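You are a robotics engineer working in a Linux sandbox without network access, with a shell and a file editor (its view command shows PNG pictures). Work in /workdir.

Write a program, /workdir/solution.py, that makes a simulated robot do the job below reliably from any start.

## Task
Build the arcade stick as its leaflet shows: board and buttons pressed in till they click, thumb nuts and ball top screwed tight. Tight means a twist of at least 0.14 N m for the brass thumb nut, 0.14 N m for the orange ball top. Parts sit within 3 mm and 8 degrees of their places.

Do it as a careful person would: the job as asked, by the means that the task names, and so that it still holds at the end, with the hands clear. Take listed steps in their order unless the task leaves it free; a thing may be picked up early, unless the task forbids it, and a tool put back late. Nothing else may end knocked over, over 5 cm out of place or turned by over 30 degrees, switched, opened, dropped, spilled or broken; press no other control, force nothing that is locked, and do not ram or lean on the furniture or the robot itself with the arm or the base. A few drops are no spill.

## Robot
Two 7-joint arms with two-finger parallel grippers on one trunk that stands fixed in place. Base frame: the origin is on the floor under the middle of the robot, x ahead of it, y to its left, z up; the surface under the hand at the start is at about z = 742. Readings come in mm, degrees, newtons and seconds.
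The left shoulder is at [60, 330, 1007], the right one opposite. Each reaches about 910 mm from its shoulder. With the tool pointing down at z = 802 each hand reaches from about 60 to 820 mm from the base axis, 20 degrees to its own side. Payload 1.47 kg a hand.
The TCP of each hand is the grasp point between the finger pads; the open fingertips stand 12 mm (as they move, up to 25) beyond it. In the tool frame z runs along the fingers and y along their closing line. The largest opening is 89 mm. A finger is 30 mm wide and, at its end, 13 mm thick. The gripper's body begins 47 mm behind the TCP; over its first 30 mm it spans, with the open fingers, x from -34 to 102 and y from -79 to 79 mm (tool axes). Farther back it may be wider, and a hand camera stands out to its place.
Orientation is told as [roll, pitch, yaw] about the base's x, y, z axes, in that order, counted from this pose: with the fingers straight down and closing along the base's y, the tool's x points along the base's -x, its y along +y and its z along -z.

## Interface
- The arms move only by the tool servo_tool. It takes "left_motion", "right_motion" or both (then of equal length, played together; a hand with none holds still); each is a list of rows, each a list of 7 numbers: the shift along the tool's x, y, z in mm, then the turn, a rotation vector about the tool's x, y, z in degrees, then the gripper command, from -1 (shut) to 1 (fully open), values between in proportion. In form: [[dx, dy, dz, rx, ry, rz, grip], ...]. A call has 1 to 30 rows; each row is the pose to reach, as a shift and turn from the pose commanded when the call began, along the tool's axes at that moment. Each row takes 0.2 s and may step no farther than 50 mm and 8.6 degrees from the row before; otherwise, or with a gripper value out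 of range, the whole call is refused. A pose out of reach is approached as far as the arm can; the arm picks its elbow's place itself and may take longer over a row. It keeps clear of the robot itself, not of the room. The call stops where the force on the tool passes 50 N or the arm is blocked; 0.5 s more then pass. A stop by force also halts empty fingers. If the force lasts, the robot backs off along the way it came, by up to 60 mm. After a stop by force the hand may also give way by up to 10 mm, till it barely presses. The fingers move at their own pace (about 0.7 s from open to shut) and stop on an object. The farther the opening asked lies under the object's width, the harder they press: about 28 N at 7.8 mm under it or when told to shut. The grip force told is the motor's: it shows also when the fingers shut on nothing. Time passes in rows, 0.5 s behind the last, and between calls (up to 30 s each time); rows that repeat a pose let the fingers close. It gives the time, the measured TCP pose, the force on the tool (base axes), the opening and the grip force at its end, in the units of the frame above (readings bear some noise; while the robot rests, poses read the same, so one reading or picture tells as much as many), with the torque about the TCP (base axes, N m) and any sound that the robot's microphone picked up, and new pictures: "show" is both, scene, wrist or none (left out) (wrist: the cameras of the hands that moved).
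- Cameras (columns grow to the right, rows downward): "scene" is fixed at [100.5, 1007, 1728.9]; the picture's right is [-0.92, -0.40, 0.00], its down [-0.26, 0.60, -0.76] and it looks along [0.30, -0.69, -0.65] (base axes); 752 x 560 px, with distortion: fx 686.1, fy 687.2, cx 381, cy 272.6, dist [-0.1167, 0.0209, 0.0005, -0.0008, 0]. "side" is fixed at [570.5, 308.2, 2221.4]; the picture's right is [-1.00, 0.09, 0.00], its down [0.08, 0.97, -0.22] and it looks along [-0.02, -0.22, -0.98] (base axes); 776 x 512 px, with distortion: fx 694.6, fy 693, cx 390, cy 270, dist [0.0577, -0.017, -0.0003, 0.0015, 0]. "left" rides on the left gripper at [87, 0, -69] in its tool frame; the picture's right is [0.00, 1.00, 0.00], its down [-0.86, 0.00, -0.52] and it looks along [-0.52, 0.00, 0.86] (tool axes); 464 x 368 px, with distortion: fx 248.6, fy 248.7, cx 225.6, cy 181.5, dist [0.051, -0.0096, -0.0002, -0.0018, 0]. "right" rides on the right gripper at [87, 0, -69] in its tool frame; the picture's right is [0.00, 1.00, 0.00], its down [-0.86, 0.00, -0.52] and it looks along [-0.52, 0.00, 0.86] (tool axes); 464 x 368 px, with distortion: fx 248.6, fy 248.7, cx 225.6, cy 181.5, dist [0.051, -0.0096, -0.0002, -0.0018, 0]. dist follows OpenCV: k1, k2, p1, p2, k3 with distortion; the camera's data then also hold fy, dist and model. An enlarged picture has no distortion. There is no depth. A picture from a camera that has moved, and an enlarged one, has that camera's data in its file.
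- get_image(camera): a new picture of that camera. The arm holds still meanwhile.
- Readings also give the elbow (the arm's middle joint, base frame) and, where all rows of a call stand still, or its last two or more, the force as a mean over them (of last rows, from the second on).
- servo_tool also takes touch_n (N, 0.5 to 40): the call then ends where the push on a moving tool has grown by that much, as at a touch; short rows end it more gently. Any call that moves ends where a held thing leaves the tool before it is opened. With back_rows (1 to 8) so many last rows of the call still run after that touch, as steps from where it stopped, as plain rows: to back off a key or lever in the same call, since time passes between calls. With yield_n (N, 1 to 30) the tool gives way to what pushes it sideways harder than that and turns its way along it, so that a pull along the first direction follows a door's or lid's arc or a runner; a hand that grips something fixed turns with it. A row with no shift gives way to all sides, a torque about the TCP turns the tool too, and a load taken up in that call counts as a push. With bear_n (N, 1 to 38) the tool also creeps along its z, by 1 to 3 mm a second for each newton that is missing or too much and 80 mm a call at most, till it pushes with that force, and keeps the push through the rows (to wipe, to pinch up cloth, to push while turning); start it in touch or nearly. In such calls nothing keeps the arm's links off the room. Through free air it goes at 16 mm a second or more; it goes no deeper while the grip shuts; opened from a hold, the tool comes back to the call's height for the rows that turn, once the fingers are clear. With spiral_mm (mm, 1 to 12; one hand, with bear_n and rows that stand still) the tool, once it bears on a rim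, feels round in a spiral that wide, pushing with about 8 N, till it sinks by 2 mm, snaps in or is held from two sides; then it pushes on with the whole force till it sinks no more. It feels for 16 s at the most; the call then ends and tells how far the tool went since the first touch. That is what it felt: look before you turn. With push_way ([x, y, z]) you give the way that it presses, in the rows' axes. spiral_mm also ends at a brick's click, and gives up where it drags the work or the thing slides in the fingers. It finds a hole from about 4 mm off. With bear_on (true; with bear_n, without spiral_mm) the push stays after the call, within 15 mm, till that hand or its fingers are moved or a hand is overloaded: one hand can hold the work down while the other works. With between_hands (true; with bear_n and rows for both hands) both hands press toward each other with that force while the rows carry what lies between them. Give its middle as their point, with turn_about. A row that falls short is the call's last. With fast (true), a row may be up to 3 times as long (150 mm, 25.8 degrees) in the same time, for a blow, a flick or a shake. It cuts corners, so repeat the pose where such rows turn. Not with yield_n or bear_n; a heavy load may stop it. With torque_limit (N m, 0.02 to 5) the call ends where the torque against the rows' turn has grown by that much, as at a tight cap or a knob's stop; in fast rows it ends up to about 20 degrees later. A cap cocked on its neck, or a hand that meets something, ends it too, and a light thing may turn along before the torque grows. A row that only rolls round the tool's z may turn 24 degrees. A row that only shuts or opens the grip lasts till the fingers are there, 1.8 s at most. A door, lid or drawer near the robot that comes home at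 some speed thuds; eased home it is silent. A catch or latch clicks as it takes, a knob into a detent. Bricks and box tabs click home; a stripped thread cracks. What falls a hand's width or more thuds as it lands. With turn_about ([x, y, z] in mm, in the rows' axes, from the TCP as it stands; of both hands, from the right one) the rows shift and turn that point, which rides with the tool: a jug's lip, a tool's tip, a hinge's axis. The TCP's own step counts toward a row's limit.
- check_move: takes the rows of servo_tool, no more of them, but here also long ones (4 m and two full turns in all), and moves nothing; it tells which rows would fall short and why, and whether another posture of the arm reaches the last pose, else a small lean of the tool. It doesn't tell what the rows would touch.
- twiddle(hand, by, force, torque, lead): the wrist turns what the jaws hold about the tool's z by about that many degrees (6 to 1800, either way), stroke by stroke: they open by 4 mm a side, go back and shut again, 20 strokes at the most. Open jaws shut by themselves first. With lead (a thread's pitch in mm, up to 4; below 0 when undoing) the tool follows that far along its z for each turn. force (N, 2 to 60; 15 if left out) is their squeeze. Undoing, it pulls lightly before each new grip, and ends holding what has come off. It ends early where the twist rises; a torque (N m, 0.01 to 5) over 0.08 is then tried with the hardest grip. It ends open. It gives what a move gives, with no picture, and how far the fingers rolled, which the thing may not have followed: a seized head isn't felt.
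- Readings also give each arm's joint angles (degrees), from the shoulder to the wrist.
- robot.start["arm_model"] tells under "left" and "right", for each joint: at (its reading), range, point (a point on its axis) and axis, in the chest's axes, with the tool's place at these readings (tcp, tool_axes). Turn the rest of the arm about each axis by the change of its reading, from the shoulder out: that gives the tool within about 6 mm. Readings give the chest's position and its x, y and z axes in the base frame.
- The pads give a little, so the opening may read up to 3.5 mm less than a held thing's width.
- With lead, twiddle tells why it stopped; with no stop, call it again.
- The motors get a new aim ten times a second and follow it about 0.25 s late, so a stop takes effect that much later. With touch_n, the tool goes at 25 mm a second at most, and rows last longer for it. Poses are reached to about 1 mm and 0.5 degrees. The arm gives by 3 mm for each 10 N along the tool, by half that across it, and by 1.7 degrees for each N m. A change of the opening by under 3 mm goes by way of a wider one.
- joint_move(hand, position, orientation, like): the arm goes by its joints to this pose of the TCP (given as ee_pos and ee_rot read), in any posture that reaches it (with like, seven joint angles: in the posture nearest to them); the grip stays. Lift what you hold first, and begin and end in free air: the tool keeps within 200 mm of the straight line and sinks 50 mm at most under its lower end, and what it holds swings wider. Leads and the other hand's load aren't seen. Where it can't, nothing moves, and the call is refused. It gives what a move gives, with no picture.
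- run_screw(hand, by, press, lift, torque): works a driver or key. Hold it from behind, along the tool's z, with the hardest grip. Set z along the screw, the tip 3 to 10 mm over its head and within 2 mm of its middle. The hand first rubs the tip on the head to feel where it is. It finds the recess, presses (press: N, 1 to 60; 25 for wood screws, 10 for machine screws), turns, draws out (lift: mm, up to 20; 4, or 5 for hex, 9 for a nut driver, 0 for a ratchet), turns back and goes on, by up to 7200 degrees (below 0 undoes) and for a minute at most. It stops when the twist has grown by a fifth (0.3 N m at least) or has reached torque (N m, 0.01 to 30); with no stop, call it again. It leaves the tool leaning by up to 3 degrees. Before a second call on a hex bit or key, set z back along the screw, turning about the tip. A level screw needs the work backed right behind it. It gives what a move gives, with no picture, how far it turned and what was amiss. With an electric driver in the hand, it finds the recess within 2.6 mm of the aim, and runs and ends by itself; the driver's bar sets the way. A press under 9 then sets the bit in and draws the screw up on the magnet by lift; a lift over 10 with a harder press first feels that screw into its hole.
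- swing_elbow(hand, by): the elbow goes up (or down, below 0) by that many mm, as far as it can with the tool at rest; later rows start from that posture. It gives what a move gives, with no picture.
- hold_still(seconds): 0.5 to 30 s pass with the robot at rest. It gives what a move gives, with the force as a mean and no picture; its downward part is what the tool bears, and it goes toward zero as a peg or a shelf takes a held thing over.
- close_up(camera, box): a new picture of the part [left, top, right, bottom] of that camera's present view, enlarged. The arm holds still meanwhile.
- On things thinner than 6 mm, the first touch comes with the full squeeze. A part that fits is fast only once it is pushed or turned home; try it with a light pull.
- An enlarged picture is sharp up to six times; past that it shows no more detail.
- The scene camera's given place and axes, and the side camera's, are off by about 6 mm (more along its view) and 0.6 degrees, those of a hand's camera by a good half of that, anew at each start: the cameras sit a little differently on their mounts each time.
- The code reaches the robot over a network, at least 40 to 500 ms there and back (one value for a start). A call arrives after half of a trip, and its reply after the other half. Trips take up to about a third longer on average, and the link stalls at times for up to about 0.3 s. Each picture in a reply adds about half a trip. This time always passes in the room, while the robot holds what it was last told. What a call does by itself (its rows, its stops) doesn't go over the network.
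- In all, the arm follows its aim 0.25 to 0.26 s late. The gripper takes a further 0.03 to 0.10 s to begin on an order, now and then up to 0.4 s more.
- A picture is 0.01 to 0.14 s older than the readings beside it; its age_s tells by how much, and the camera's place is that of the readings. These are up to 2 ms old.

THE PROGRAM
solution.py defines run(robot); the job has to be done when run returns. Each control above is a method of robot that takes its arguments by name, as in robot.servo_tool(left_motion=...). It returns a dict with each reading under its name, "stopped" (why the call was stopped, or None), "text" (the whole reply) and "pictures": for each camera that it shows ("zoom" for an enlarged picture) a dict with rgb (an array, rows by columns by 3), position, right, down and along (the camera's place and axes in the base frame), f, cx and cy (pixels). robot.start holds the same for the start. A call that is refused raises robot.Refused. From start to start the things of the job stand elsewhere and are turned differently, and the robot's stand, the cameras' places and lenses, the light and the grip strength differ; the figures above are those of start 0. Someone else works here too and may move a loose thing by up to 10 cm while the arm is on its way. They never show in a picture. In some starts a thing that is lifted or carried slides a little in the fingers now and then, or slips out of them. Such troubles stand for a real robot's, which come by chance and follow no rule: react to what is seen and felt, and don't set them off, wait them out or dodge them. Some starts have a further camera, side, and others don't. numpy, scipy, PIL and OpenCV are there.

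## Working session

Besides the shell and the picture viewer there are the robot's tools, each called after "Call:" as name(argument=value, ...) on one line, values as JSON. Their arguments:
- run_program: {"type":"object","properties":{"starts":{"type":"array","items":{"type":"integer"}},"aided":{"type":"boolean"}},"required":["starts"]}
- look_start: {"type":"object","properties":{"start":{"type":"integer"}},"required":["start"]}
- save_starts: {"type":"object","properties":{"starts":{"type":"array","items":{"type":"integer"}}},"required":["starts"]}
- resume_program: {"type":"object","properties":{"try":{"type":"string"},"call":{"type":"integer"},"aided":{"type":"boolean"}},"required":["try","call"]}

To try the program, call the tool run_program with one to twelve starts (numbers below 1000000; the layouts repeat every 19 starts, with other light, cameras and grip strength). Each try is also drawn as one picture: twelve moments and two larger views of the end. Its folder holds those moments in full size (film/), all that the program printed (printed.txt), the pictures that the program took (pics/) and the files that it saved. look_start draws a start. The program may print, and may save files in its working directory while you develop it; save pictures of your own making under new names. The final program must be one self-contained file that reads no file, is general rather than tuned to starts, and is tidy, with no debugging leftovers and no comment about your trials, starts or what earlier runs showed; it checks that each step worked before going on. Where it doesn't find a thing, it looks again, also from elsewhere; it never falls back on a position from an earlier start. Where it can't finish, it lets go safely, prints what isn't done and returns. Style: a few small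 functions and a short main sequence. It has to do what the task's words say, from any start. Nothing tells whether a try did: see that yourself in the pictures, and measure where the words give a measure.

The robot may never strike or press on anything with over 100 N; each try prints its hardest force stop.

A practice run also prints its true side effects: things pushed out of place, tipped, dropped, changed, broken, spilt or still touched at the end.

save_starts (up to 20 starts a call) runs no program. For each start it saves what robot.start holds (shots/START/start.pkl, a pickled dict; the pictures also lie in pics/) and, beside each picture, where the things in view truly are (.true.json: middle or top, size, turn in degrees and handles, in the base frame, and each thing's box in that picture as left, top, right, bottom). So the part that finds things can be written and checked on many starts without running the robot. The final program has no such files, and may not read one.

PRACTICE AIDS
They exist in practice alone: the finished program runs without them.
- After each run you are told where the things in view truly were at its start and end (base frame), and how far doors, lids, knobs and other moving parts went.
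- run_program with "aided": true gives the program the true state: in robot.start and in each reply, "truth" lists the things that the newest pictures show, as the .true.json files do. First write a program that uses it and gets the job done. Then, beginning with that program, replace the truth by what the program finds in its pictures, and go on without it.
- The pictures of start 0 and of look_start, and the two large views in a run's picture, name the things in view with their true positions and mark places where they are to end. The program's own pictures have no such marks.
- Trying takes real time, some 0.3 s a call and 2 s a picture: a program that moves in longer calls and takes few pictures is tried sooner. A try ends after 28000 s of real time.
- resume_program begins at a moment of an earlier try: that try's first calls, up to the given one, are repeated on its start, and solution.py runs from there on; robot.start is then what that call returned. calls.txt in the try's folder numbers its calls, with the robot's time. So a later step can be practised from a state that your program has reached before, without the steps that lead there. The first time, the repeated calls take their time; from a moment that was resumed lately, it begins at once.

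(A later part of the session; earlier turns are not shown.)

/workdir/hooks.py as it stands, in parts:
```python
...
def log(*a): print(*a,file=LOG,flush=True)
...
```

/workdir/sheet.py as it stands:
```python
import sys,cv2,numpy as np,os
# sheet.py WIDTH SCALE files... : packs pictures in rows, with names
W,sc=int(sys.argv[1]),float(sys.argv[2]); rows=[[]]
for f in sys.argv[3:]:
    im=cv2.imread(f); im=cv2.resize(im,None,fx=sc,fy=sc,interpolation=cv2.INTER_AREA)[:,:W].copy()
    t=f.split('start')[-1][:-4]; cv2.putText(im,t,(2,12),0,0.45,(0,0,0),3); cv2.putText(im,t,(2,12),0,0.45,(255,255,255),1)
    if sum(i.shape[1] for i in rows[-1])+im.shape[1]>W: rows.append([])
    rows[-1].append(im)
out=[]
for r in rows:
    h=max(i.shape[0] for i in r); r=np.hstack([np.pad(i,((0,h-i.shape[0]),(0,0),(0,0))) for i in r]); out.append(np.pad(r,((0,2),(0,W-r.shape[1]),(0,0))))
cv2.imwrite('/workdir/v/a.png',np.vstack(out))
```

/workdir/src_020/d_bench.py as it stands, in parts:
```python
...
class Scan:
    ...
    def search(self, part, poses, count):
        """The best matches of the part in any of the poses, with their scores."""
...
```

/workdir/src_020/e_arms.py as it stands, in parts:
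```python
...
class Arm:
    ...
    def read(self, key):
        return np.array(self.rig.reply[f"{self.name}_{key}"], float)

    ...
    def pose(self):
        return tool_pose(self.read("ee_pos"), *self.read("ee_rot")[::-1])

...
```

```bash
cd /workdir && python3 sheet.py 1860 1 runs/021_start46/k159_check*.jpg runs/021_start46/k160_*.jpg runs/021_start46/k161_id*.jpg $(ls runs/021_start51/k*_check_grasp_dust.jpg | head -2) $(ls runs/021_start51/k*_id_dust.jpg | sed -n 2p); awk '/^STEP 18/{f=1} f' runs/021_start51/log.txt | grep -v "scan<\|^ found\|options\|travel<\|park<" | sed -E 's/ j\[[^]]*\]//; s/ \[[0-9]+\] / /' | cut -c1-200 | head -50
```

```text
STEP 18 dust washer (-80, -4, 53.0) t2268 cpu 147
  k143_id_dust q 0.75 [524.93, 248.4, 762.0] yaw 0.0 tilt 0.0 moved [0.93, 0.4, -0.0]
    t2285 l work_fingers<take<mount<mount [526.1, 247.7, 829.1] [-0.4, -0.2, -179.9] F[0.7, -0.4, 0.0] o52.3 
  k144_take_dust q 0.91 [525.02, 248.36, 762.0] yaw 0.0 tilt 0.0 moved [0.09, -0.03, 0.0]
    t2288 l settle<close_on<take [524.2, 248.4, 795.4] [0.1, -0.1, -179.9] F[0.1, 0.3, 0.2] o52.3 
    t2290 l lower<close_on<take [524.5, 249.0, 782.9] [0.1, -0.1, -179.9] F[0.5, 0.1, 0.7] o52.3 
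    t2291 l work_fingers<close_on<take<mount [524.9, 249.0, 784.3] [0.2, 0.0, 179.7] F[0.5, 0.1, 2.4] o38.1 
    t2293 l close_on<take<mount [524.5, 248.8, 813.0] [0.1, -0.1, 179.7] F[0.7, 0.2, -0.6] o38.1 
  k145_check_grasp_dust q 0.89 [524.74, 248.92, 790.7] yaw 180.0 tilt 0.1 moved [0.16, 0.72, 0.0]
      free q 0.93 [525.04, 249.04, 791.11] yaw -180.0 tilt 1.6 moved [0.46, 0.84, 0.41]
  k146_follow_case_top q 0.72 [331.61, -60.52, 792.0] yaw 90.0 tilt 0.0 moved [0.09, -0.3, 0.0] in case [-0.3, -0.1, 50.0]
  k147_check_grasp_dust q 0.40 [338.1, -137.37, 846.7] yaw 45.2 tilt 0.1 moved [1.81, 2.11, 0.0] in case [-76.8, -6.5, 104.7]
      free q 0.88 [337.4, -138.74, 849.4] yaw 45.2 tilt 8.8 moved [1.11, 0.74, 2.71]
    t2303 l settle<insert<mount [337.5, -142.4, 854.7] [9.1, 0.6, 44.6] F[0.1, -0.1, -0.3] o37.6 
    t2304 l settle<insert<mount [336.7, -143.6, 853.5] [9.1, 0.6, 44.5] F[0.9, 0.4, -1.0] o37.6 
    t2306 l settle<insert<mount [336.7, -143.4, 853.7] [8.6, 0.8, 45.0] F[-0.5, 0.3, 0.3] o37.6 
    t2307 l settle<insert<mount [337.4, -142.2, 852.4] [8.8, 0.3, 44.7] F[-0.5, 0.1, 0.0] o37.6 
    t2308 l settle<insert<mount [336.4, -142.5, 852.5] [8.8, 0.4, 44.7] F[-0.3, -0.2, 0.1] o37.6 
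    t2310 l lower<feel_in [335.5, -143.2, 840.0] [8.8, 0.3, 44.7] F[-0.3, -0.7, -0.2] o37.6 stopped in row 7 (left hand): the force on the tool changed by as much as was asked; the commanded pose now 
    t2312 l lower<feel_in [334.6, -142.7, 824.2] [9.1, 0.3, 44.8] F[-1.0, 1.9, 0.3] o21.6 stopped in row 7 (left hand): the held thing left the tool; the commanded pose is now the measured one
    t2313 l work_fingers<let_go<release<insert [335.9, -142.9, 824.4] [9.2, 0.7, 44.7] F[-0.7, -0.1, -0.1] o31.3 
    t2315 l let_go<release<insert [334.4, -143.2, 849.9] [9.2, 0.7, 44.7] F[0.7, 0.3, -0.4] o31.3 
  k148_follow_case_top q 0.71 [331.52, -60.36, 792.0] yaw 90.0 tilt 0.0 moved [-0.09, 0.16, 0.0] in case [0.2, 0.1, 50.0]
  k149_id_dust q 0.34 [339.53, -139.7, 802.5] yaw 45.0 tilt 0.0 moved [3.94, 0.83, 7.5] in case [-79.3, -8.1, 60.5]
SETBACK the dust washer isn't where it was expected
STEP 18 dust washer (-80, -4, 53.0) t2420 cpu 158
  k151_id_dust q 0.30 [333.06, -143.92, 801.33] yaw 45.2 tilt 0.0 moved [-2.53, -3.4, 6.33] in case [-83.6, -1.6, 59.3]
SETBACK the dust washer isn't where it was expected
  k152_id_dust q 0.32 [638.05, -57.26, 785.8] yaw -0.2 tilt 8.5 moved [-3.95, 0.74, -9.2]
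SETBACK the dust washer isn't where it was expected
  k153_id_dust q 0.34 [640.74, -94.83, 788.1] yaw 0.1 tilt 0.0 moved [0.74, -0.83, -6.9]
SETBACK the dust washer isn't where it was expected
  k154_id_dust q 0.40 [641.63, 9.54, 793.39] yaw -0.0 tilt 0.0 moved [-0.37, 9.54, -1.61]
    t2490 l work_fingers<take<mount<mount [640.8, 2.9, 860.3] [0.0, -20.0, 59.7] F[-1.5, 1.0, 0.6] o51.9 
  k155_take_dust q 0.27 [646.83, 5.18, 793.39] yaw -0.0 tilt 0.0 moved [5.2, -4.36, 0.0]
SETBACK the dust washer has moved
STEP 18 dust washer (-80, -4, 53.0) t2586 cpu 167
  k157_id_dust q 0.48 [641.41, 9.33, 791.64] yaw -0.8 tilt 13.0 moved [-0.22, -0.21, -1.76]
    t2623 r work_fingers<take<mount<mount [634.0, 4.1, 856.7] [0.0, 29.6, -138.1] F[-0.3, 0.3, 0.4] o51.9 
  k158_take_dust q 0.31 [650.73, 2.67, 791.64] yaw -0.7 tilt 13.0 moved [9.32, -6.66, 0.0]
SETBACK the dust washer has moved
STEP 18 dust washer (-80, -4, 53.0) t2725 cpu 175
  k160_id_dust q 0.47 [641.19, 9.41, 791.92] yaw -0.9 tilt 14.0 moved [-0.22, 0.08, 0.28]
    t2816 l work_fingers<take<mount<mount [633.7, 3.2, 858.6] [0.3, 30.1, -139.5] F[0.8, 0.4, -0.4] o51.5 
  k161_take_dust q 0.25 [649.69, 6.85, 791.92] yaw 0.3 tilt 14.0 moved [8.5, -2.56, -0.0]
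SETBACK the dust washer has moved
STEP 18 dust washer (-80, -4, 53.0) t2915 cpu 183
  k163_id_dust q 0.40 [641.22, 9.48, 791.45] yaw -0.2 tilt 10.3 moved [0.03, 0.07, -0.47]
    t2983 l work_fingers<take<mount<mount [636.3, 5.1, 859.0] [0.2, -20.3, 52.1] F[-1.7, 0.2, 0.3] o51.9 
  k164_take_dust q 0.38 [647.0, 7.05, 791.45] yaw -0.2 tilt 10.3 moved [5.78, -2.43, -0.0]
```

View /workdir/v/a.png

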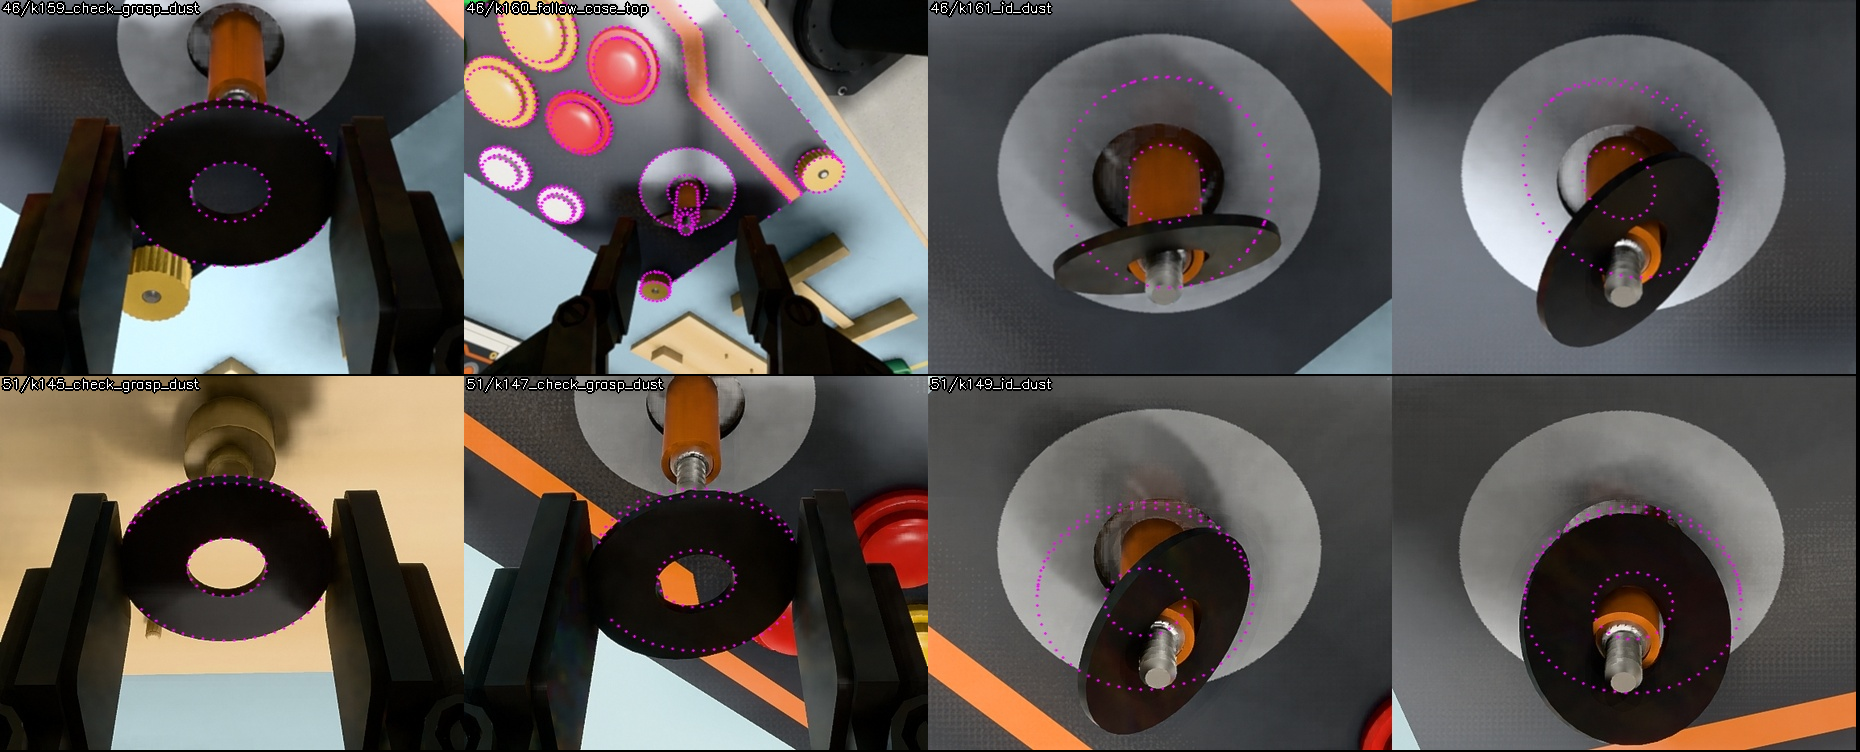

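```bash
cd /workdir && cat > lg.sh <<'E'
#!/bin/bash
# lg.sh RUN START STEP N [EXCLUDE]
awk "/^STEP $3 /{f=1} f" runs/$1_start$2/log.txt | grep -v "scan<\|^ found\|park<\|${5:-options}" | sed -E 's/ j\[[^]]*\]//; s/ \[[0-9]+\] / /; s/; the commanded pose.*//; s/the force on the tool changed by as much as was asked/TOUCH/; s/<go_to_best//; s/<mount//g' | cut -c1-170 | head -$4
E
chmod +x lg.sh; ./lg.sh 021 50 0 42; python3 sheet.py 1860 1 $(ls runs/021_start50/k*lever.jpg)
```

```text
STEP 0 lever unit (-80, -4, 7) t188 cpu 49
    t222 r travel [432.7, 28.0, 931.8] [0.0, -0.1, -14.9] F[0.6, -0.4, 0.6] o88.2 
    t226 r travel [460.9, 61.5, 933.1] [-0.2, 0.1, -75.0] F[-0.3, 0.1, -0.5] o88.2 
  k005_id_lever q 0.70 [475.36, 19.49, 742.0] yaw 39.9 tilt 0.0 moved [1.36, -0.51, -0.0]
    t230 r travel [475.3, 19.2, 833.3] [-0.1, 0.0, -50.3] F[0.3, -0.1, 0.3] o88.2 
    t231 r work_fingers<take [475.3, 19.1, 833.3] [-0.1, 0.0, -50.3] F[-0.2, 0.4, -0.2] o70.4 
  k006_take_lever q 0.76 [475.12, 19.51, 742.0] yaw 39.9 tilt 0.0 moved [-0.24, 0.02, 0.0]
    t233 r settle<close_on<take [475.9, 19.2, 822.3] [-0.1, 0.0, -50.3] F[0.1, 0.1, -0.1] o70.4 
    t236 r lower<close_on<take [475.6, 19.5, 789.4] [-0.1, 0.0, -50.3] F[-0.5, -0.7, 0.9] o70.4 
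    t237 r work_fingers<close_on<take [475.2, 19.5, 789.4] [0.2, -0.3, -50.3] F[0.2, -0.2, 1.0] o56.1 
    t239 r close_on<take [475.3, 19.3, 819.4] [0.2, -0.3, -50.3] F[0.2, 0.3, -1.3] o56.1 
  k007_check_grasp_lever q 0.67 [475.72, 19.1, 772.0] yaw -50.1 tilt 0.0 moved [0.5, -0.21, 0.0]
      free q 0.67 [475.25, 19.43, 772.4] yaw -50.1 tilt 0.5 moved [0.03, 0.12, 0.4]
    t242 r travel [403.8, -122.5, 893.0] [0.4, 0.1, -72.7] F[-0.7, -1.6, 1.5] o0.0 heard: thud | stopped in row 9 (right hand): the held thing left the tool
SETBACK the right hand didn't get there: stopped in row 9 (right hand): the held thing left the tool
STEP 0 lever unit (-80, -4, 7) t335 cpu 86
    t370 r travel [445.0, -108.8, 931.8] [-0.1, -0.1, -165.0] F[0.0, 0.2, 0.3] o88.6 
    t374 r travel [414.3, -79.1, 931.0] [0.0, -0.2, -105.2] F[0.2, 0.7, -0.1] o88.6 
  k009_id_lever q 0.36 [396.75, -113.52, 825.4] yaw 81.1 tilt 179.3 moved [-7.05, 8.98, 83.4] in case [105.8, -59.0, 83.4]
SETBACK the lever unit isn't where it was expected
    t390 r travel [512.9, -388.3, 938.5] [0.0, 0.0, -105.0] F[0.4, -0.9, 0.4] o88.6 
    t394 r travel [542.9, -417.0, 940.4] [-0.2, 0.0, -164.8] F[-0.8, 0.2, 0.1] o88.6 
  k010_id_lever q 0.50 [512.02, -428.07, 829.6] yaw 0.1 tilt 178.1 moved [10.02, 1.93, 79.6]
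    t412 r travel [511.9, -428.2, 839.9] [0.0, -20.0, -89.8] F[0.1, -0.5, 0.0] o88.6 
    t413 r work_fingers<take [512.0, -428.1, 840.0] [0.0, -20.0, -89.8] F[-0.3, -0.2, -0.8] o69.7 
  k011_take_lever q 0.36 [506.4, -430.22, 829.6] yaw -2.5 tilt 178.1 moved [-5.62, -2.15, 0.0]
    t415 r settle<close_on<take [506.3, -428.5, 827.1] [0.0, -20.0, -89.8] F[0.4, 0.9, 0.0] o69.7 
    t416 r settle<close_on<take [506.7, -429.6, 828.2] [0.0, -20.0, -90.3] F[-0.4, -0.2, -0.1] o69.7 
    t419 r lower<close_on<take [506.9, -430.1, 793.5] [0.0, -20.0, -90.3] F[-0.4, -0.6, -0.7] o69.7 
    t421 r work_fingers<close_on<take [507.1, -430.1, 793.6] [0.1, -20.1, -90.0] F[1.6, -0.6, -0.3] o66.0 
    t422 r close_on<take [507.5, -430.2, 794.5] [-0.9, -19.8, -89.9] F[3.0, -1.7, -3.1] o66.0 stopped in row 5 (right hand): the force on the tool passed its limit at 70 
  k012_check_grasp_lever q 0.28 [505.68, -431.11, 830.51] yaw 88.7 tilt 178.3 moved [-1.71, -0.6, 0.0]
      free q 0.38 [507.15, -426.53, 832.55] yaw 91.9 tilt 177.8 moved [-0.24, 3.98, 2.05]
SETBACK the lever unit isn't held as it should be
    t424 r travel [507.4, -430.2, 794.7] [-0.7, -19.6, -90.0] F[4.3, -1.7, -3.5] o66.0 stopped in row 2 (right hand): the force on the tool passed its limit at 50 N (the 
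SETBACK the right hand didn't get there: stopped in row 2 (right hand): the force on the tool passed its limit at 50 N (the readings are from after the stop)
    t425 r travel [507.4, -430.3, 794.9] [-0.6, -19.7, -89.9] F[7.7, -2.4, -1.5] o66.0 stopped in row 2 (right hand): the force on the tool passed its limit at 57 N (the 
SETBACK the right hand didn't get there: stopped in row 2 (right hand): the force on the tool passed its limit at 57 N (the readings are from after the stop)
    t427 r travel [507.3, -430.3, 795.1] [-0.5, -19.7, -90.0] F[2.6, -2.7, -2.1] o66.0 stopped in row 2 (right hand): the force on the tool passed its limit at 56 N (the 
SETBACK the right hand didn't get there: stopped in row 2 (right hand): the force on the tool passed its limit at 56 N (the readings are from after the stop)
    t428 r travel [507.4, -430.2, 795.4] [-0.7, -19.7, -90.0] F[3.9, -2.9, 0.6] o66.0 stopped in row 2 (right hand): the force on the tool passed its limit at 55 N (the r
SETBACK the right hand didn't get there: stopped in row 2 (right hand): the force on the tool passed its limit at 55 N (the readings are from after the stop)
```

View /workdir/v/a.png

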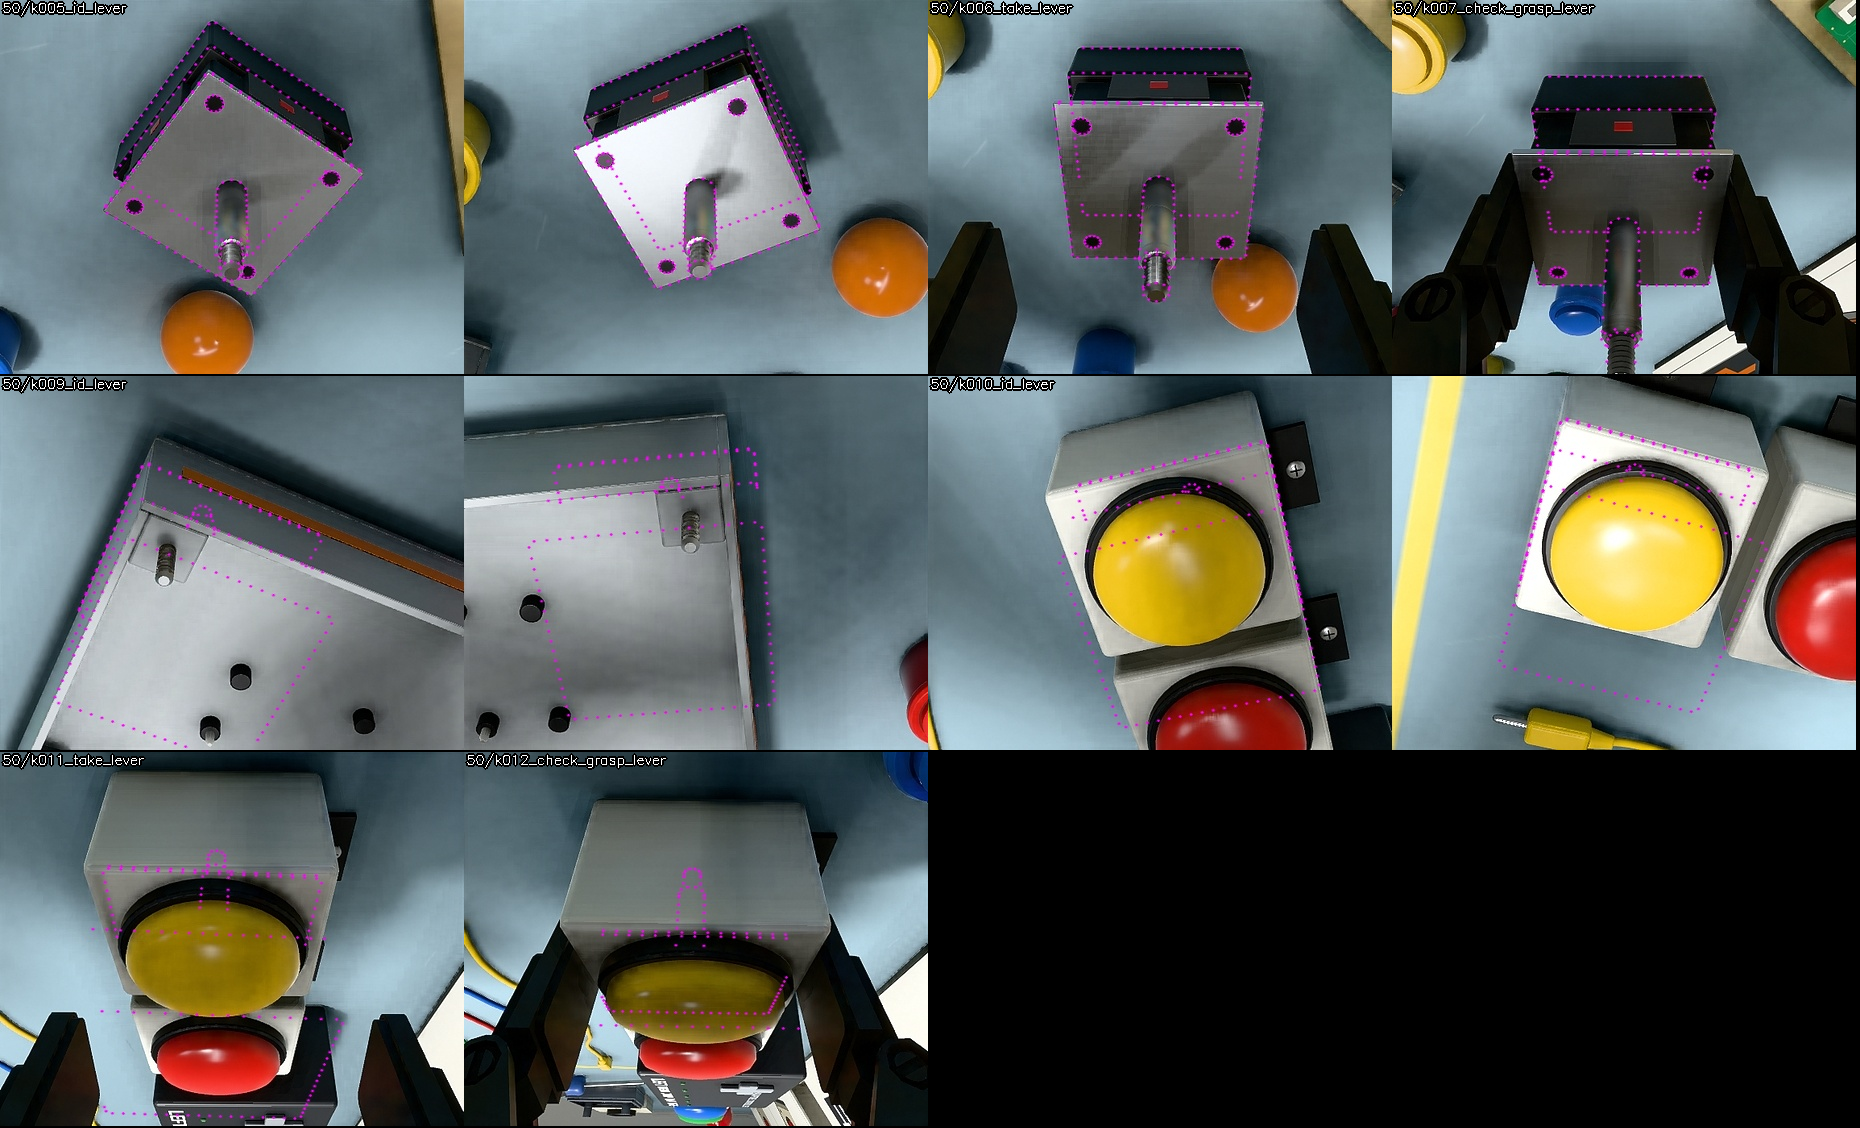

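```bash
cd /workdir && ./lg.sh 021 38 6 16; grep "found thumb" runs/021_start38/log.txt | cut -c1-330 | head -3; ./lg.sh 021 53 18 32 "options\|travel<go_to_best [^h]*$"; grep "found dust" runs/021_start53/log.txt | cut -c1-250 | head -4; python3 sheet.py 1860 0.8 $(ls runs/021_start38/k*_thumb.jpg | tail -18 | head -4) $(ls runs/021_start53/k*dust.jpg | head -10)
```

```text
STEP 6 thumb nut (118, -68, 53.0) t1300 cpu 117
    t1308 l travel [508.8, 354.0, 876.0] [0.1, -0.1, 75.0] F[0.0, -0.5, -0.1] o88.8 
    t1311 l travel [540.9, 363.5, 870.9] [0.1, 0.2, 134.9] F[0.7, 0.8, 0.0] o88.8 
  k057_id_thumb q 0.83 [515.82, 386.53, 738.73] yaw -0.0 tilt 0.0 moved [-0.18, 0.53, -3.27]
    t1316 l travel [517.0, 387.5, 814.9] [-0.2, 0.0, 105.1] F[-0.3, 0.3, 0.1] o88.8 
    t1317 l work_fingers<take [517.0, 387.4, 815.1] [-0.2, 0.0, 105.1] F[-1.2, 0.0, 0.3] o35.5 
  k058_take_thumb q 0.85 [515.87, 386.58, 738.73] yaw -0.0 tilt 0.0 moved [0.05, 0.05, 0.0]
    t1320 l settle<close_on<take [515.8, 383.6, 782.5] [0.3, 0.0, 105.1] F[0.4, -1.3, 0.0] o35.5 
    t1321 l settle<close_on<take [516.1, 386.2, 782.7] [-0.2, 0.0, 105.1] F[-0.2, 0.4, 0.6] o35.5 
    t1322 l lower<close_on<take [516.3, 386.2, 782.7] [-0.1, -0.1, 105.1] F[-0.3, -0.2, 0.9] o35.5 stopped in row 2 (left hand): TOUCH
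SETBACK something is in the way of the fingers at the thumb nut
STEP 6 thumb nut (118, -68, 53.0) t1411 cpu 160
    t1452 l travel [525.3, 353.0, 871.3] [0.4, 0.2, 104.6] F[0.8, 1.2, 0.0] o88.6 
    t1457 l travel [548.5, 381.1, 871.5] [-0.3, 0.1, 165.1] F[-0.1, 0.9, 0.4] o88.6 
  k060_id_thumb q 0.81 [515.89, 386.72, 738.5] yaw -0.0 tilt 0.0 moved [0.06, 0.19, -0.23]
    t1462 l travel [513.1, 394.9, 815.9] [0.0, 30.2, 105.2] F[0.9, -1.1, 0.4] o88.6 
 found thumb nut [([400, 278, 742], 0, 0.94), ([664, 254, 742], 0, 0.94), ([532, 308, 742], 0, 0.88), ([670, 324, 742], 0, 0.87), ([514, -362, 750], 0, 0.71), ([594, -104, 750], 0, 0.69), ([452, -480, 753], 90, 0.62), ([398, 48, 750], 0, 0.35), ([358, 48, 750], 0, 0.33)]
 found thumb nut [([516, 386, 742], 0, 0.84), ([440, -44, 795], 0, 0.0), ([670, 324, 742], 0, 0.9), ([304, -44, 795], 0, 0.0), ([510, -364, 750], 0, 0.67), ([444, -480, 742], 0, 0.62), ([594, -104, 750], 0, 0.61), ([434, 176, 753], 90, 0.6), ([432, 54, 753], 90, 0.59)]
 found thumb nut [([444, -278, 795], 0, 0.0), ([516, 386, 742], 0, 0.84), ([442, -42, 795], 0, 0.0), ([306, -44, 795], 0, 0.0), ([512, -364, 742], 0, 0.71), ([594, -104, 750], 0, 0.67), ([380, 404, 750], 0, 0.61), ([422, 404, 750], 0, 0.63), ([432, 40, 753], 90, 0.62)]
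STEP 18 dust washer (-80, -4, 53.0) t2075 cpu 118
  k135_id_dust q 0.83 [525.03, 148.33, 762.0] yaw -0.0 tilt 0.0 moved [1.03, 0.33, -0.0]
    t2093 l work_fingers<take [525.7, 148.4, 828.8] [0.0, 0.0, 179.8] F[0.6, -0.8, 0.1] o52.0 
  k136_take_dust q 0.85 [524.95, 148.41, 762.0] yaw -0.1 tilt 0.0 moved [-0.09, 0.09, 0.0]
    t2096 l settle<close_on<take [523.3, 149.4, 793.7] [0.0, 0.0, 179.8] F[0.6, 0.4, -0.5] o52.0 
    t2097 l settle<close_on<take [525.0, 148.6, 793.8] [0.0, 0.0, -179.7] F[0.1, -0.1, -0.3] o52.0 
    t2099 l lower<close_on<take [525.2, 148.4, 784.9] [0.0, 0.0, -179.7] F[-0.2, -0.3, -0.1] o52.0 
    t2101 l work_fingers<close_on<take [525.3, 148.3, 785.1] [0.0, 0.0, -179.7] F[0.3, 0.1, 0.7] o38.0 
    t2103 l close_on<take [525.1, 148.1, 815.1] [0.1, 0.0, -179.7] F[-0.1, -0.4, 2.1] o38.0 
  k137_check_grasp_dust q 0.84 [524.77, 148.1, 792.0] yaw 179.9 tilt 0.1 moved [0.03, -0.07, 0.0]
      free q 0.87 [524.86, 148.15, 792.12] yaw 180.0 tilt 0.8 moved [0.11, -0.03, 0.12]
    t2108 l travel [373.8, -41.3, 891.8] [0.2, -0.3, 86.6] F[-0.9, -1.2, 0.2] o0.2 heard: thud | stopped in row 17 (left hand): the held thing left the tool
SETBACK the left hand didn't get there: stopped in row 17 (left hand): the held thing left the tool
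STEP 18 dust washer (-80, -4, 53.0) t2208 cpu 127
  k139_id_dust q 0.00 [373.8, -41.3, 742.0] yaw 0.0 tilt 0.0 moved [0.0, 0.0, 0.0]
SETBACK the dust washer isn't where it was expected
  k140_id_dust q 0.86 [431.37, 27.23, 747.55] yaw -0.0 tilt 16.2 moved [-0.63, 1.23, -2.45]
    t2243 r work_fingers<take [423.1, 26.5, 814.8] [0.2, 19.9, -179.7] F[0.6, -1.0, 0.9] o51.6 
  k141_take_dust q 0.81 [431.32, 27.03, 747.55] yaw 0.2 tilt 16.2 moved [-0.05, -0.2, -0.0]
    t2246 r settle<close_on<take [423.9, 26.3, 780.9] [0.2, 19.9, -179.7] F[-0.3, 1.1, -0.8] o51.6 
    t2247 r lower<close_on<take [423.6, 27.3, 769.4] [0.2, 19.9, -179.7] F[0.1, -0.5, 0.1] o51.6 
    t2249 r work_fingers<close_on<take [424.8, 29.0, 777.2] [0.3, 20.3, -179.7] F[-2.4, -1.7, 13.0] o13.0 
    t2251 r close_on<take [424.7, 27.3, 799.0] [0.2, 19.9, -179.7] F[-0.7, -0.6, 0.6] o1.8 
SETBACK the dust washer has slipped out
STEP 18 dust washer (-80, -4, 53.0) t2356 cpu 135
  k143_id_dust q 0.00 [420.98, 31.36, 746.52] yaw -0.2 tilt 0.0 moved [-3.72, 4.06, 4.52]
SETBACK the dust washer isn't where it was expected
  k144_id_dust q 0.22 [650.56, -150.29, 787.95] yaw -0.0 tilt 0.0 moved [-7.44, -0.29, -7.05]
SETBACK the dust washer isn't where it was expected
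  k145_id_dust q 0.34 [669.79, -201.85, 789.92] yaw -0.1 tilt 0.0 moved [-0.21, 4.15, -5.08]
SETBACK the dust washer isn't where it was expected
  k146_id_dust q 0.30 [275.25, 319.83, 739.2] yaw -0.0 tilt 0.0 moved [1.25, 3.83, -2.8]
 found dust washer [([524, 148, 762], 0, 0.62), ([234, -328, 750], 0, 0.48), ([450, -224, 742], 0, 0.45), ([666, -206, 762], 0, 0.31), ([664, -162, 762], 0, 0.31)]
 found dust washer [([432, 26, 750], 0, 0.62), ([666, -184, 762], 0, 0.34), ([660, -94, 795], 0, 0.31), ([562, -614, 742], 0, 0.36), ([668, -60, 795], 0, 0.27)]
 found dust washer [([670, -206, 795], 0, 0.33), ([658, -150, 795], 0, 0.34), ([662, -84, 795], 0, 0.29), ([274, 316, 742], 0, 0.31), ([550, -588, 795], 0, 0.28)]
 found dust washer [([662, -202, 795], 0, 0.32), ([668, -60, 795], 0, 0.29), ([662, -160, 762], 0, 0.32), ([658, -96, 795], 0, 0.3), ([562, -614, 742], 0, 0.31)]
```

View /workdir/v/a.png

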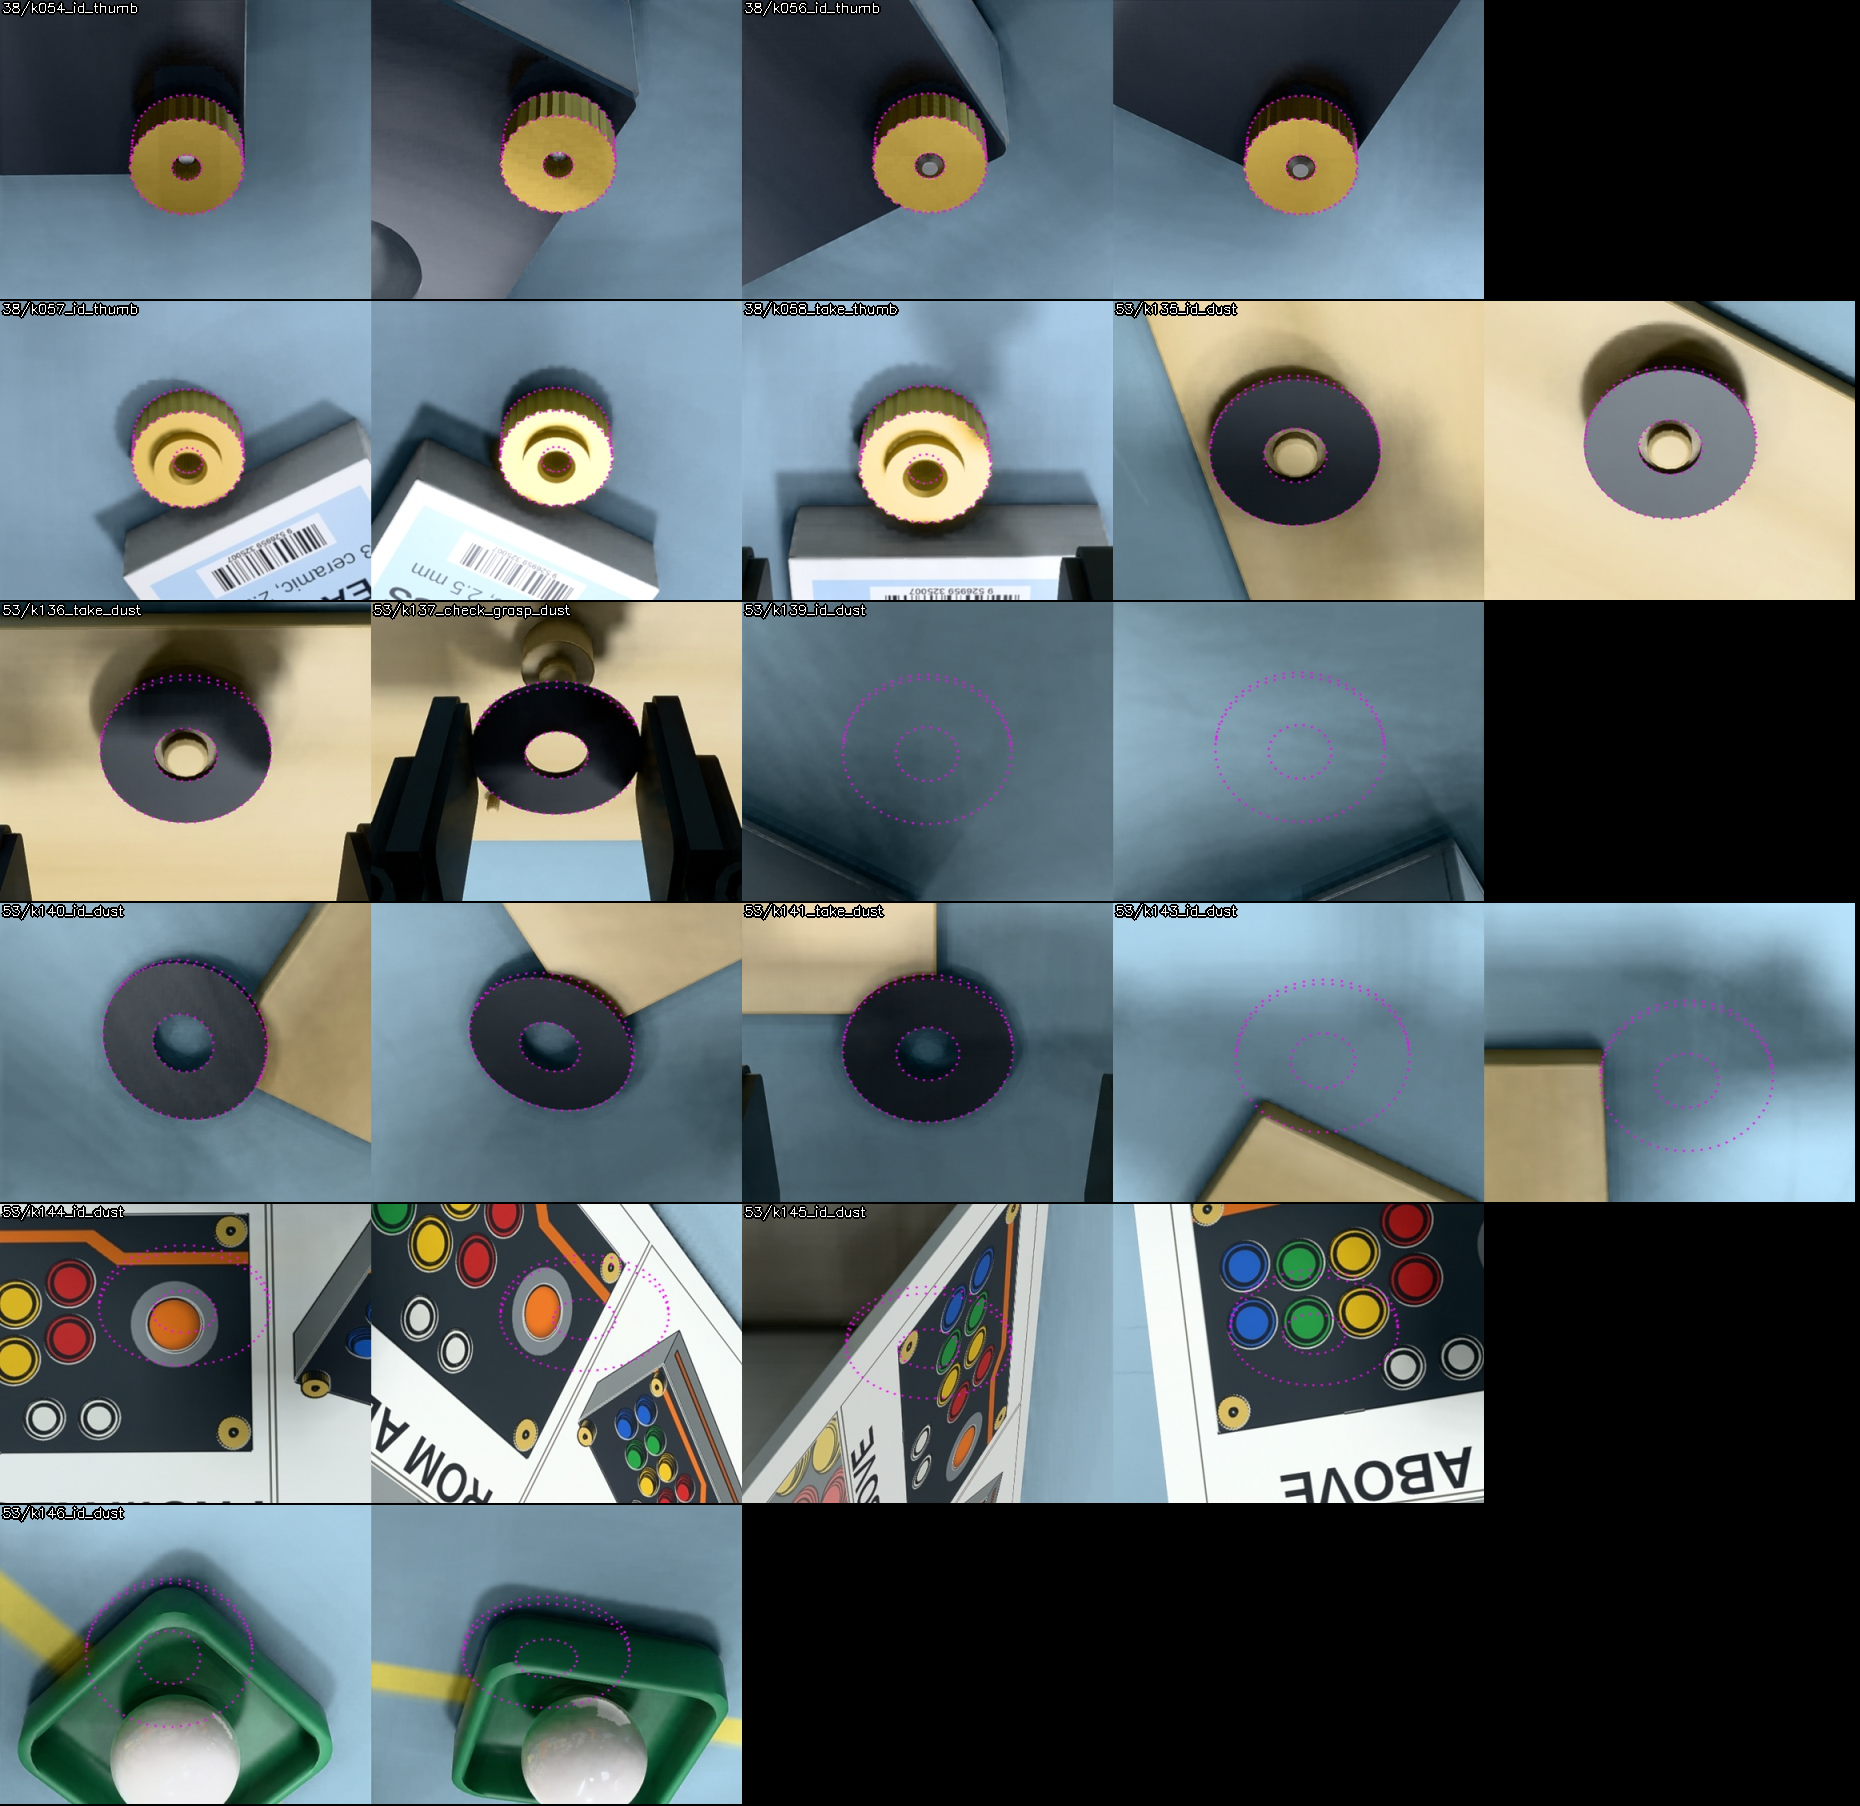

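```bash
cd /workdir && cat > slips.py <<'E'
import re,glob,sys
for f in sorted(glob.glob('runs/019_*/log.txt')+glob.glob('runs/021_*/log.txt')):
    L=open(f).read().split('\n'); n=0; step=''
    for i,l in enumerate(L):
        if l.startswith('STEP'): step=' '.join(l.split()[1:3])
        if 'work_fingers<close_on' in l: n+=1; last=i
        if l.startswith('SETBACK') and ('left the tool' in l or 'slipped out' in l):
            g=lambda s:re.search(r't(\d+) .*?(\[[-\d., ]+\]) (\[[-\d., ]+\]) F(\[[^]]*\]) o([\d.]+)',re.sub(r' \[\d+\] ',' ',s))
            a=g(L[last]); b=g(L[i-1]) or g(L[i-2]) or a
            idl=[x for x in L[:last] if '_id_' in x][-1]
            print(f.split('/')[1],step,'carry',n,'| id',re.search(r'\[.*tilt [\d.]+',idl)[0],'| shut t',a[1],a[2],a[3],'o',a[5],'| lost t',b[1],b[2],(re.search(r'row \d+',l) or [''])[0])
E
python3 slips.py; cat > slid.py <<'E'
import re,glob,sys,numpy as np
for f in sorted(glob.glob('runs/019_*/log.txt')+glob.glob('runs/021_*/log.txt')):
    L=open(f).read().split('\n'); out=[]; n=0
    for i,l in enumerate(L):
        if 'work_fingers<close_on' in l: n+=1; k=0
        if '_check_grasp_' in l and 'free' in L[i+1]:
            k+=1
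            q=float(l.split()[2]); q2=float(L[i+1].split()[2]); m=eval(re.search(r'moved (\[[^]]*\])',L[i+1])[1]); t=float(re.search(r'tilt ([\d.]+)',L[i+1])[1])
            if q2>q+0.14 and 'top' not in l: out.append(f"#{n}.{k} {l.split()[0].split('_')[-1]} {np.round(m,1).tolist()} {t:.0f}")
    print(f.split('/')[1],out)
E
python3 slid.py
```

```text
019_start21 16 white carry 19 | id [520.75, -252.01, 742.0] yaw -0.0 tilt 0.0 | shut t 2072 [520.9, -251.3, 787.8] [0.1, 0.0, -150.2] o 0.2 | lost t 2073 [520.5, -252.0, 817.8] 
019_start23 2 top carry 3 | id [448.28, 93.74, 762.0] yaw -89.6 tilt 0.0 | shut t 385 [445.3, 91.8, 784.4] [-0.1, 45.3, 55.4] o 35.7 | lost t 484 [720.8, 396.1, 832.2] row 6
019_start24 2 top carry 4 | id [364.8, -216.38, 792.0] yaw 174.8 tilt 0.0 | shut t 572 [353.3, -205.0, 814.9] [0.0, 45.1, 140.2] o 35.1 | lost t 577 [355.2, -208.2, 892.8] row 7
019_start31 0 lever carry 1 | id [474.39, 19.34, 742.0] yaw 39.3 tilt 0.0 | shut t 250 [474.4, 18.5, 788.4] [0.1, 0.2, -141.0] o 56.1 | lost t 256 [313.1, -291.6, 864.5] row 16
019_start31 0 lever carry 2 | id [345.76, -230.84, 750.0] yaw 82.2 tilt 0.0 | shut t 425 [347.0, -229.3, 796.9] [-0.1, -0.2, -97.7] o 55.9 | lost t 430 [336.4, -247.5, 892.1] row 12
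019_start31 2 top carry 6 | id [324.12, -187.37, 792.0] yaw -9.9 tilt 0.0 | shut t 804 [335.8, -193.2, 816.1] [-0.1, 45.1, 46.5] o 14.9 | lost t 809 [328.2, -195.7, 892.7] row 10
019_start33 2 top carry 4 | id [313.62, -170.25, 792.0] yaw 8.1 tilt 0.0 | shut t 390 [346.5, -166.8, 815.9] [-0.5, 45.1, 7.6] o 7.8 | lost t 394 [334.8, -163.8, 892.8] row 9
019_start34 11 green carry 12 | id [445.9, -225.35, 742.0] yaw 0.0 tilt 0.0 | shut t 1578 [446.9, -225.5, 787.3] [0.3, -0.3, -149.9] o 0.1 | lost t 1580 [446.6, -224.8, 817.4] 
019_start36 0 lever carry 1 | id [514.33, -134.08, 742.0] yaw 49.4 tilt 0.0 | shut t 276 [513.7, -133.6, 789.6] [0.0, -0.1, -130.5] o 55.9 | lost t 281 [460.3, -135.2, 894.3] row 7
021_start38 5 thumb carry 6 | id [531.3, 303.77, 743.51] yaw 0.0 tilt 18.8 | shut t 886 [531.8, 315.2, 770.9] [0.0, 20.0, 90.8] o 22.0 | lost t 891 [508.7, 190.1, 894.2] row 9
021_start47 5 thumb carry 7 | id [728.08, 232.82, 742.0] yaw -0.0 tilt 0.0 | shut t 885 [729.7, 232.2, 770.0] [-0.1, 0.1, -179.8] o 22.0 | lost t 889 [636.9, 234.6, 891.7] row 7
021_start48 6 thumb carry 7 | id [481.33, 270.92, 747.06] yaw 179.9 tilt 46.0 | shut t 1173 [481.7, 287.6, 771.9] [-0.1, 30.0, 89.8] o 21.0 | lost t 1175 [481.8, 287.4, 801.4] 
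021_start49 6 thumb carry 8 | id [452.18, 199.9, 753.11] yaw 178.0 tilt 89.7 | shut t 1155 [452.4, 216.6, 771.8] [-0.2, -20.0, -91.7] o 21.5 | lost t 1157 [452.1, 217.0, 801.5] 
021_start49 6 thumb carry 9 | id [451.58, 198.17, 746.61] yaw -179.9 tilt 44.4 | shut t 1325 [453.5, 215.0, 771.3] [0.1, 30.3, 90.4] o 21.7 | lost t 1331 [374.2, 14.4, 868.7] row 17
021_start50 0 lever carry 1 | id [475.36, 19.49, 742.0] yaw 39.9 tilt 0.0 | shut t 237 [475.2, 19.5, 789.4] [0.2, -0.3, -50.3] o 56.1 | lost t 242 [403.8, -122.5, 893.0] row 9
021_start51 2 top carry 3 | id [308.64, 224.91, 762.0] yaw -96.9 tilt 0.0 | shut t 366 [305.0, 221.7, 784.2] [0.2, 44.5, 48.7] o 35.7 | lost t 373 [333.0, -45.1, 892.5] row 17
021_start53 18 dust carry 19 | id [525.03, 148.33, 762.0] yaw -0.0 tilt 0.0 | shut t 2101 [525.3, 148.3, 785.1] [0.0, 0.0, -179.7] o 38.0 | lost t 2108 [373.8, -41.3, 891.8] row 17
021_start53 18 dust carry 20 | id [431.37, 27.23, 747.55] yaw -0.0 tilt 16.2 | shut t 2249 [424.8, 29.0, 777.2] [0.3, 20.3, -179.7] o 13.0 | lost t 2251 [424.7, 27.3, 799.0] 
019_start20 ['#2.1 board [-0.1, 0.5, 0.7] 1', '#15.1 blue [-0.0, -0.6, 0.9] 2', '#18.1 white [1.2, 1.5, 0.8] 2', '#21.2 sleeve [-1.9, 0.9, 2.9] 3', '#21.3 sleeve [-1.9, 1.0, 2.0] 13', '#22.2 dust [0.0, 0.1, 0.2] 1']
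019_start21 ['#2.1 board [-0.3, -0.6, 0.2] 2', '#17.2 blue [0.3, -0.5, 0.1] 2']
019_start23 ['#2.1 board [0.1, 0.0, 0.4] 2', '#16.2 yellow [0.4, -0.2, 0.3] 1', '#21.2 white [0.5, 0.3, 0.8] 1', '#24.2 dust [-0.1, -0.3, 1.8] 3']
019_start24 []
019_start28 ['#2.1 board [0.1, 0.4, 1.0] 1', '#2.2 board [0.5, 0.1, 0.9] 1', '#16.1 green [1.6, 1.2, 0.6] 2', '#24.2 ball [-0.1, 0.3, 0.3] 0']
019_start29 ['#13.2 green [0.2, 0.0, 0.6] 1', '#21.2 ball [-0.1, -0.1, 1.7] 0']
019_start30 ['#2.2 board [0.6, -0.0, 1.1] 2']
019_start31 ['#15.1 yellow [-1.3, 0.7, 0.3] 2']
019_start32 []
019_start33 ['#19.1 white [-0.5, -1.6, 0.4] 2', '#19.2 white [0.7, -0.3, 0.4] 2', '#20.1 white [-0.0, 1.5, 0.4] 2', '#20.2 white [-0.1, 0.2, 0.5] 2', '#22.1 dust [-0.6, -0.1, 0.3] 1']
019_start34 ['#2.2 board [0.2, -0.2, 0.6] 2', '#13.2 green [0.1, -0.6, -2.0] 1']
019_start36 ['#19.1 white [-1.1, -1.6, 0.5] 2', '#19.2 white [0.7, 0.5, 1.1] 2']
021_start30 ['#11.1 red [-0.2, -1.9, 0.0] 2', '#15.2 green [-0.5, -0.2, 0.4] 1', '#20.1 sleeve [0.2, 0.4, 1.4] 0']
021_start38 []
021_start42 ['#2.1 board [-0.1, -0.0, 0.9] 2']
021_start43 ['#16.1 green [1.6, 1.1, 0.5] 2', '#20.2 white [0.2, 0.1, 0.7] 1']
021_start46 ['#22.1 sleeve [-0.5, 0.8, 0.6] 0']
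021_start47 ['#2.1 board [-0.5, -0.8, 0.5] 2', '#14.1 red [0.2, -0.9, 0.0] 2', '#18.1 green [1.0, -0.3, 0.4] 1']
021_start48 ['#2.2 board [0.2, 1.1, 1.5] 2']
021_start49 ['#2.2 board [0.3, 1.2, -1.0] 1', '#14.1 yellow [1.4, -0.8, 0.6] 2', '#14.2 yellow [0.6, -0.1, 0.5] 2', '#20.2 white [-0.7, -0.0, 0.6] 2']
021_start50 []
021_start51 ['#2.2 board [0.1, 0.0, 0.4] 1', '#18.2 white [0.2, -0.3, -2.3] 1', '#21.2 dust [1.1, 0.7, 2.7] 9']
021_start52 ['#11.1 yellow [-0.9, 0.4, 0.2] 2', '#11.2 yellow [0.3, -0.4, 0.3] 1']
021_start53 ['#11.2 yellow [-0.4, -0.4, 0.2] 1', '#14.2 blue [0.1, 0.1, -1.7] 1', '#17.1 white [1.4, -1.8, 0.4] 2']
```

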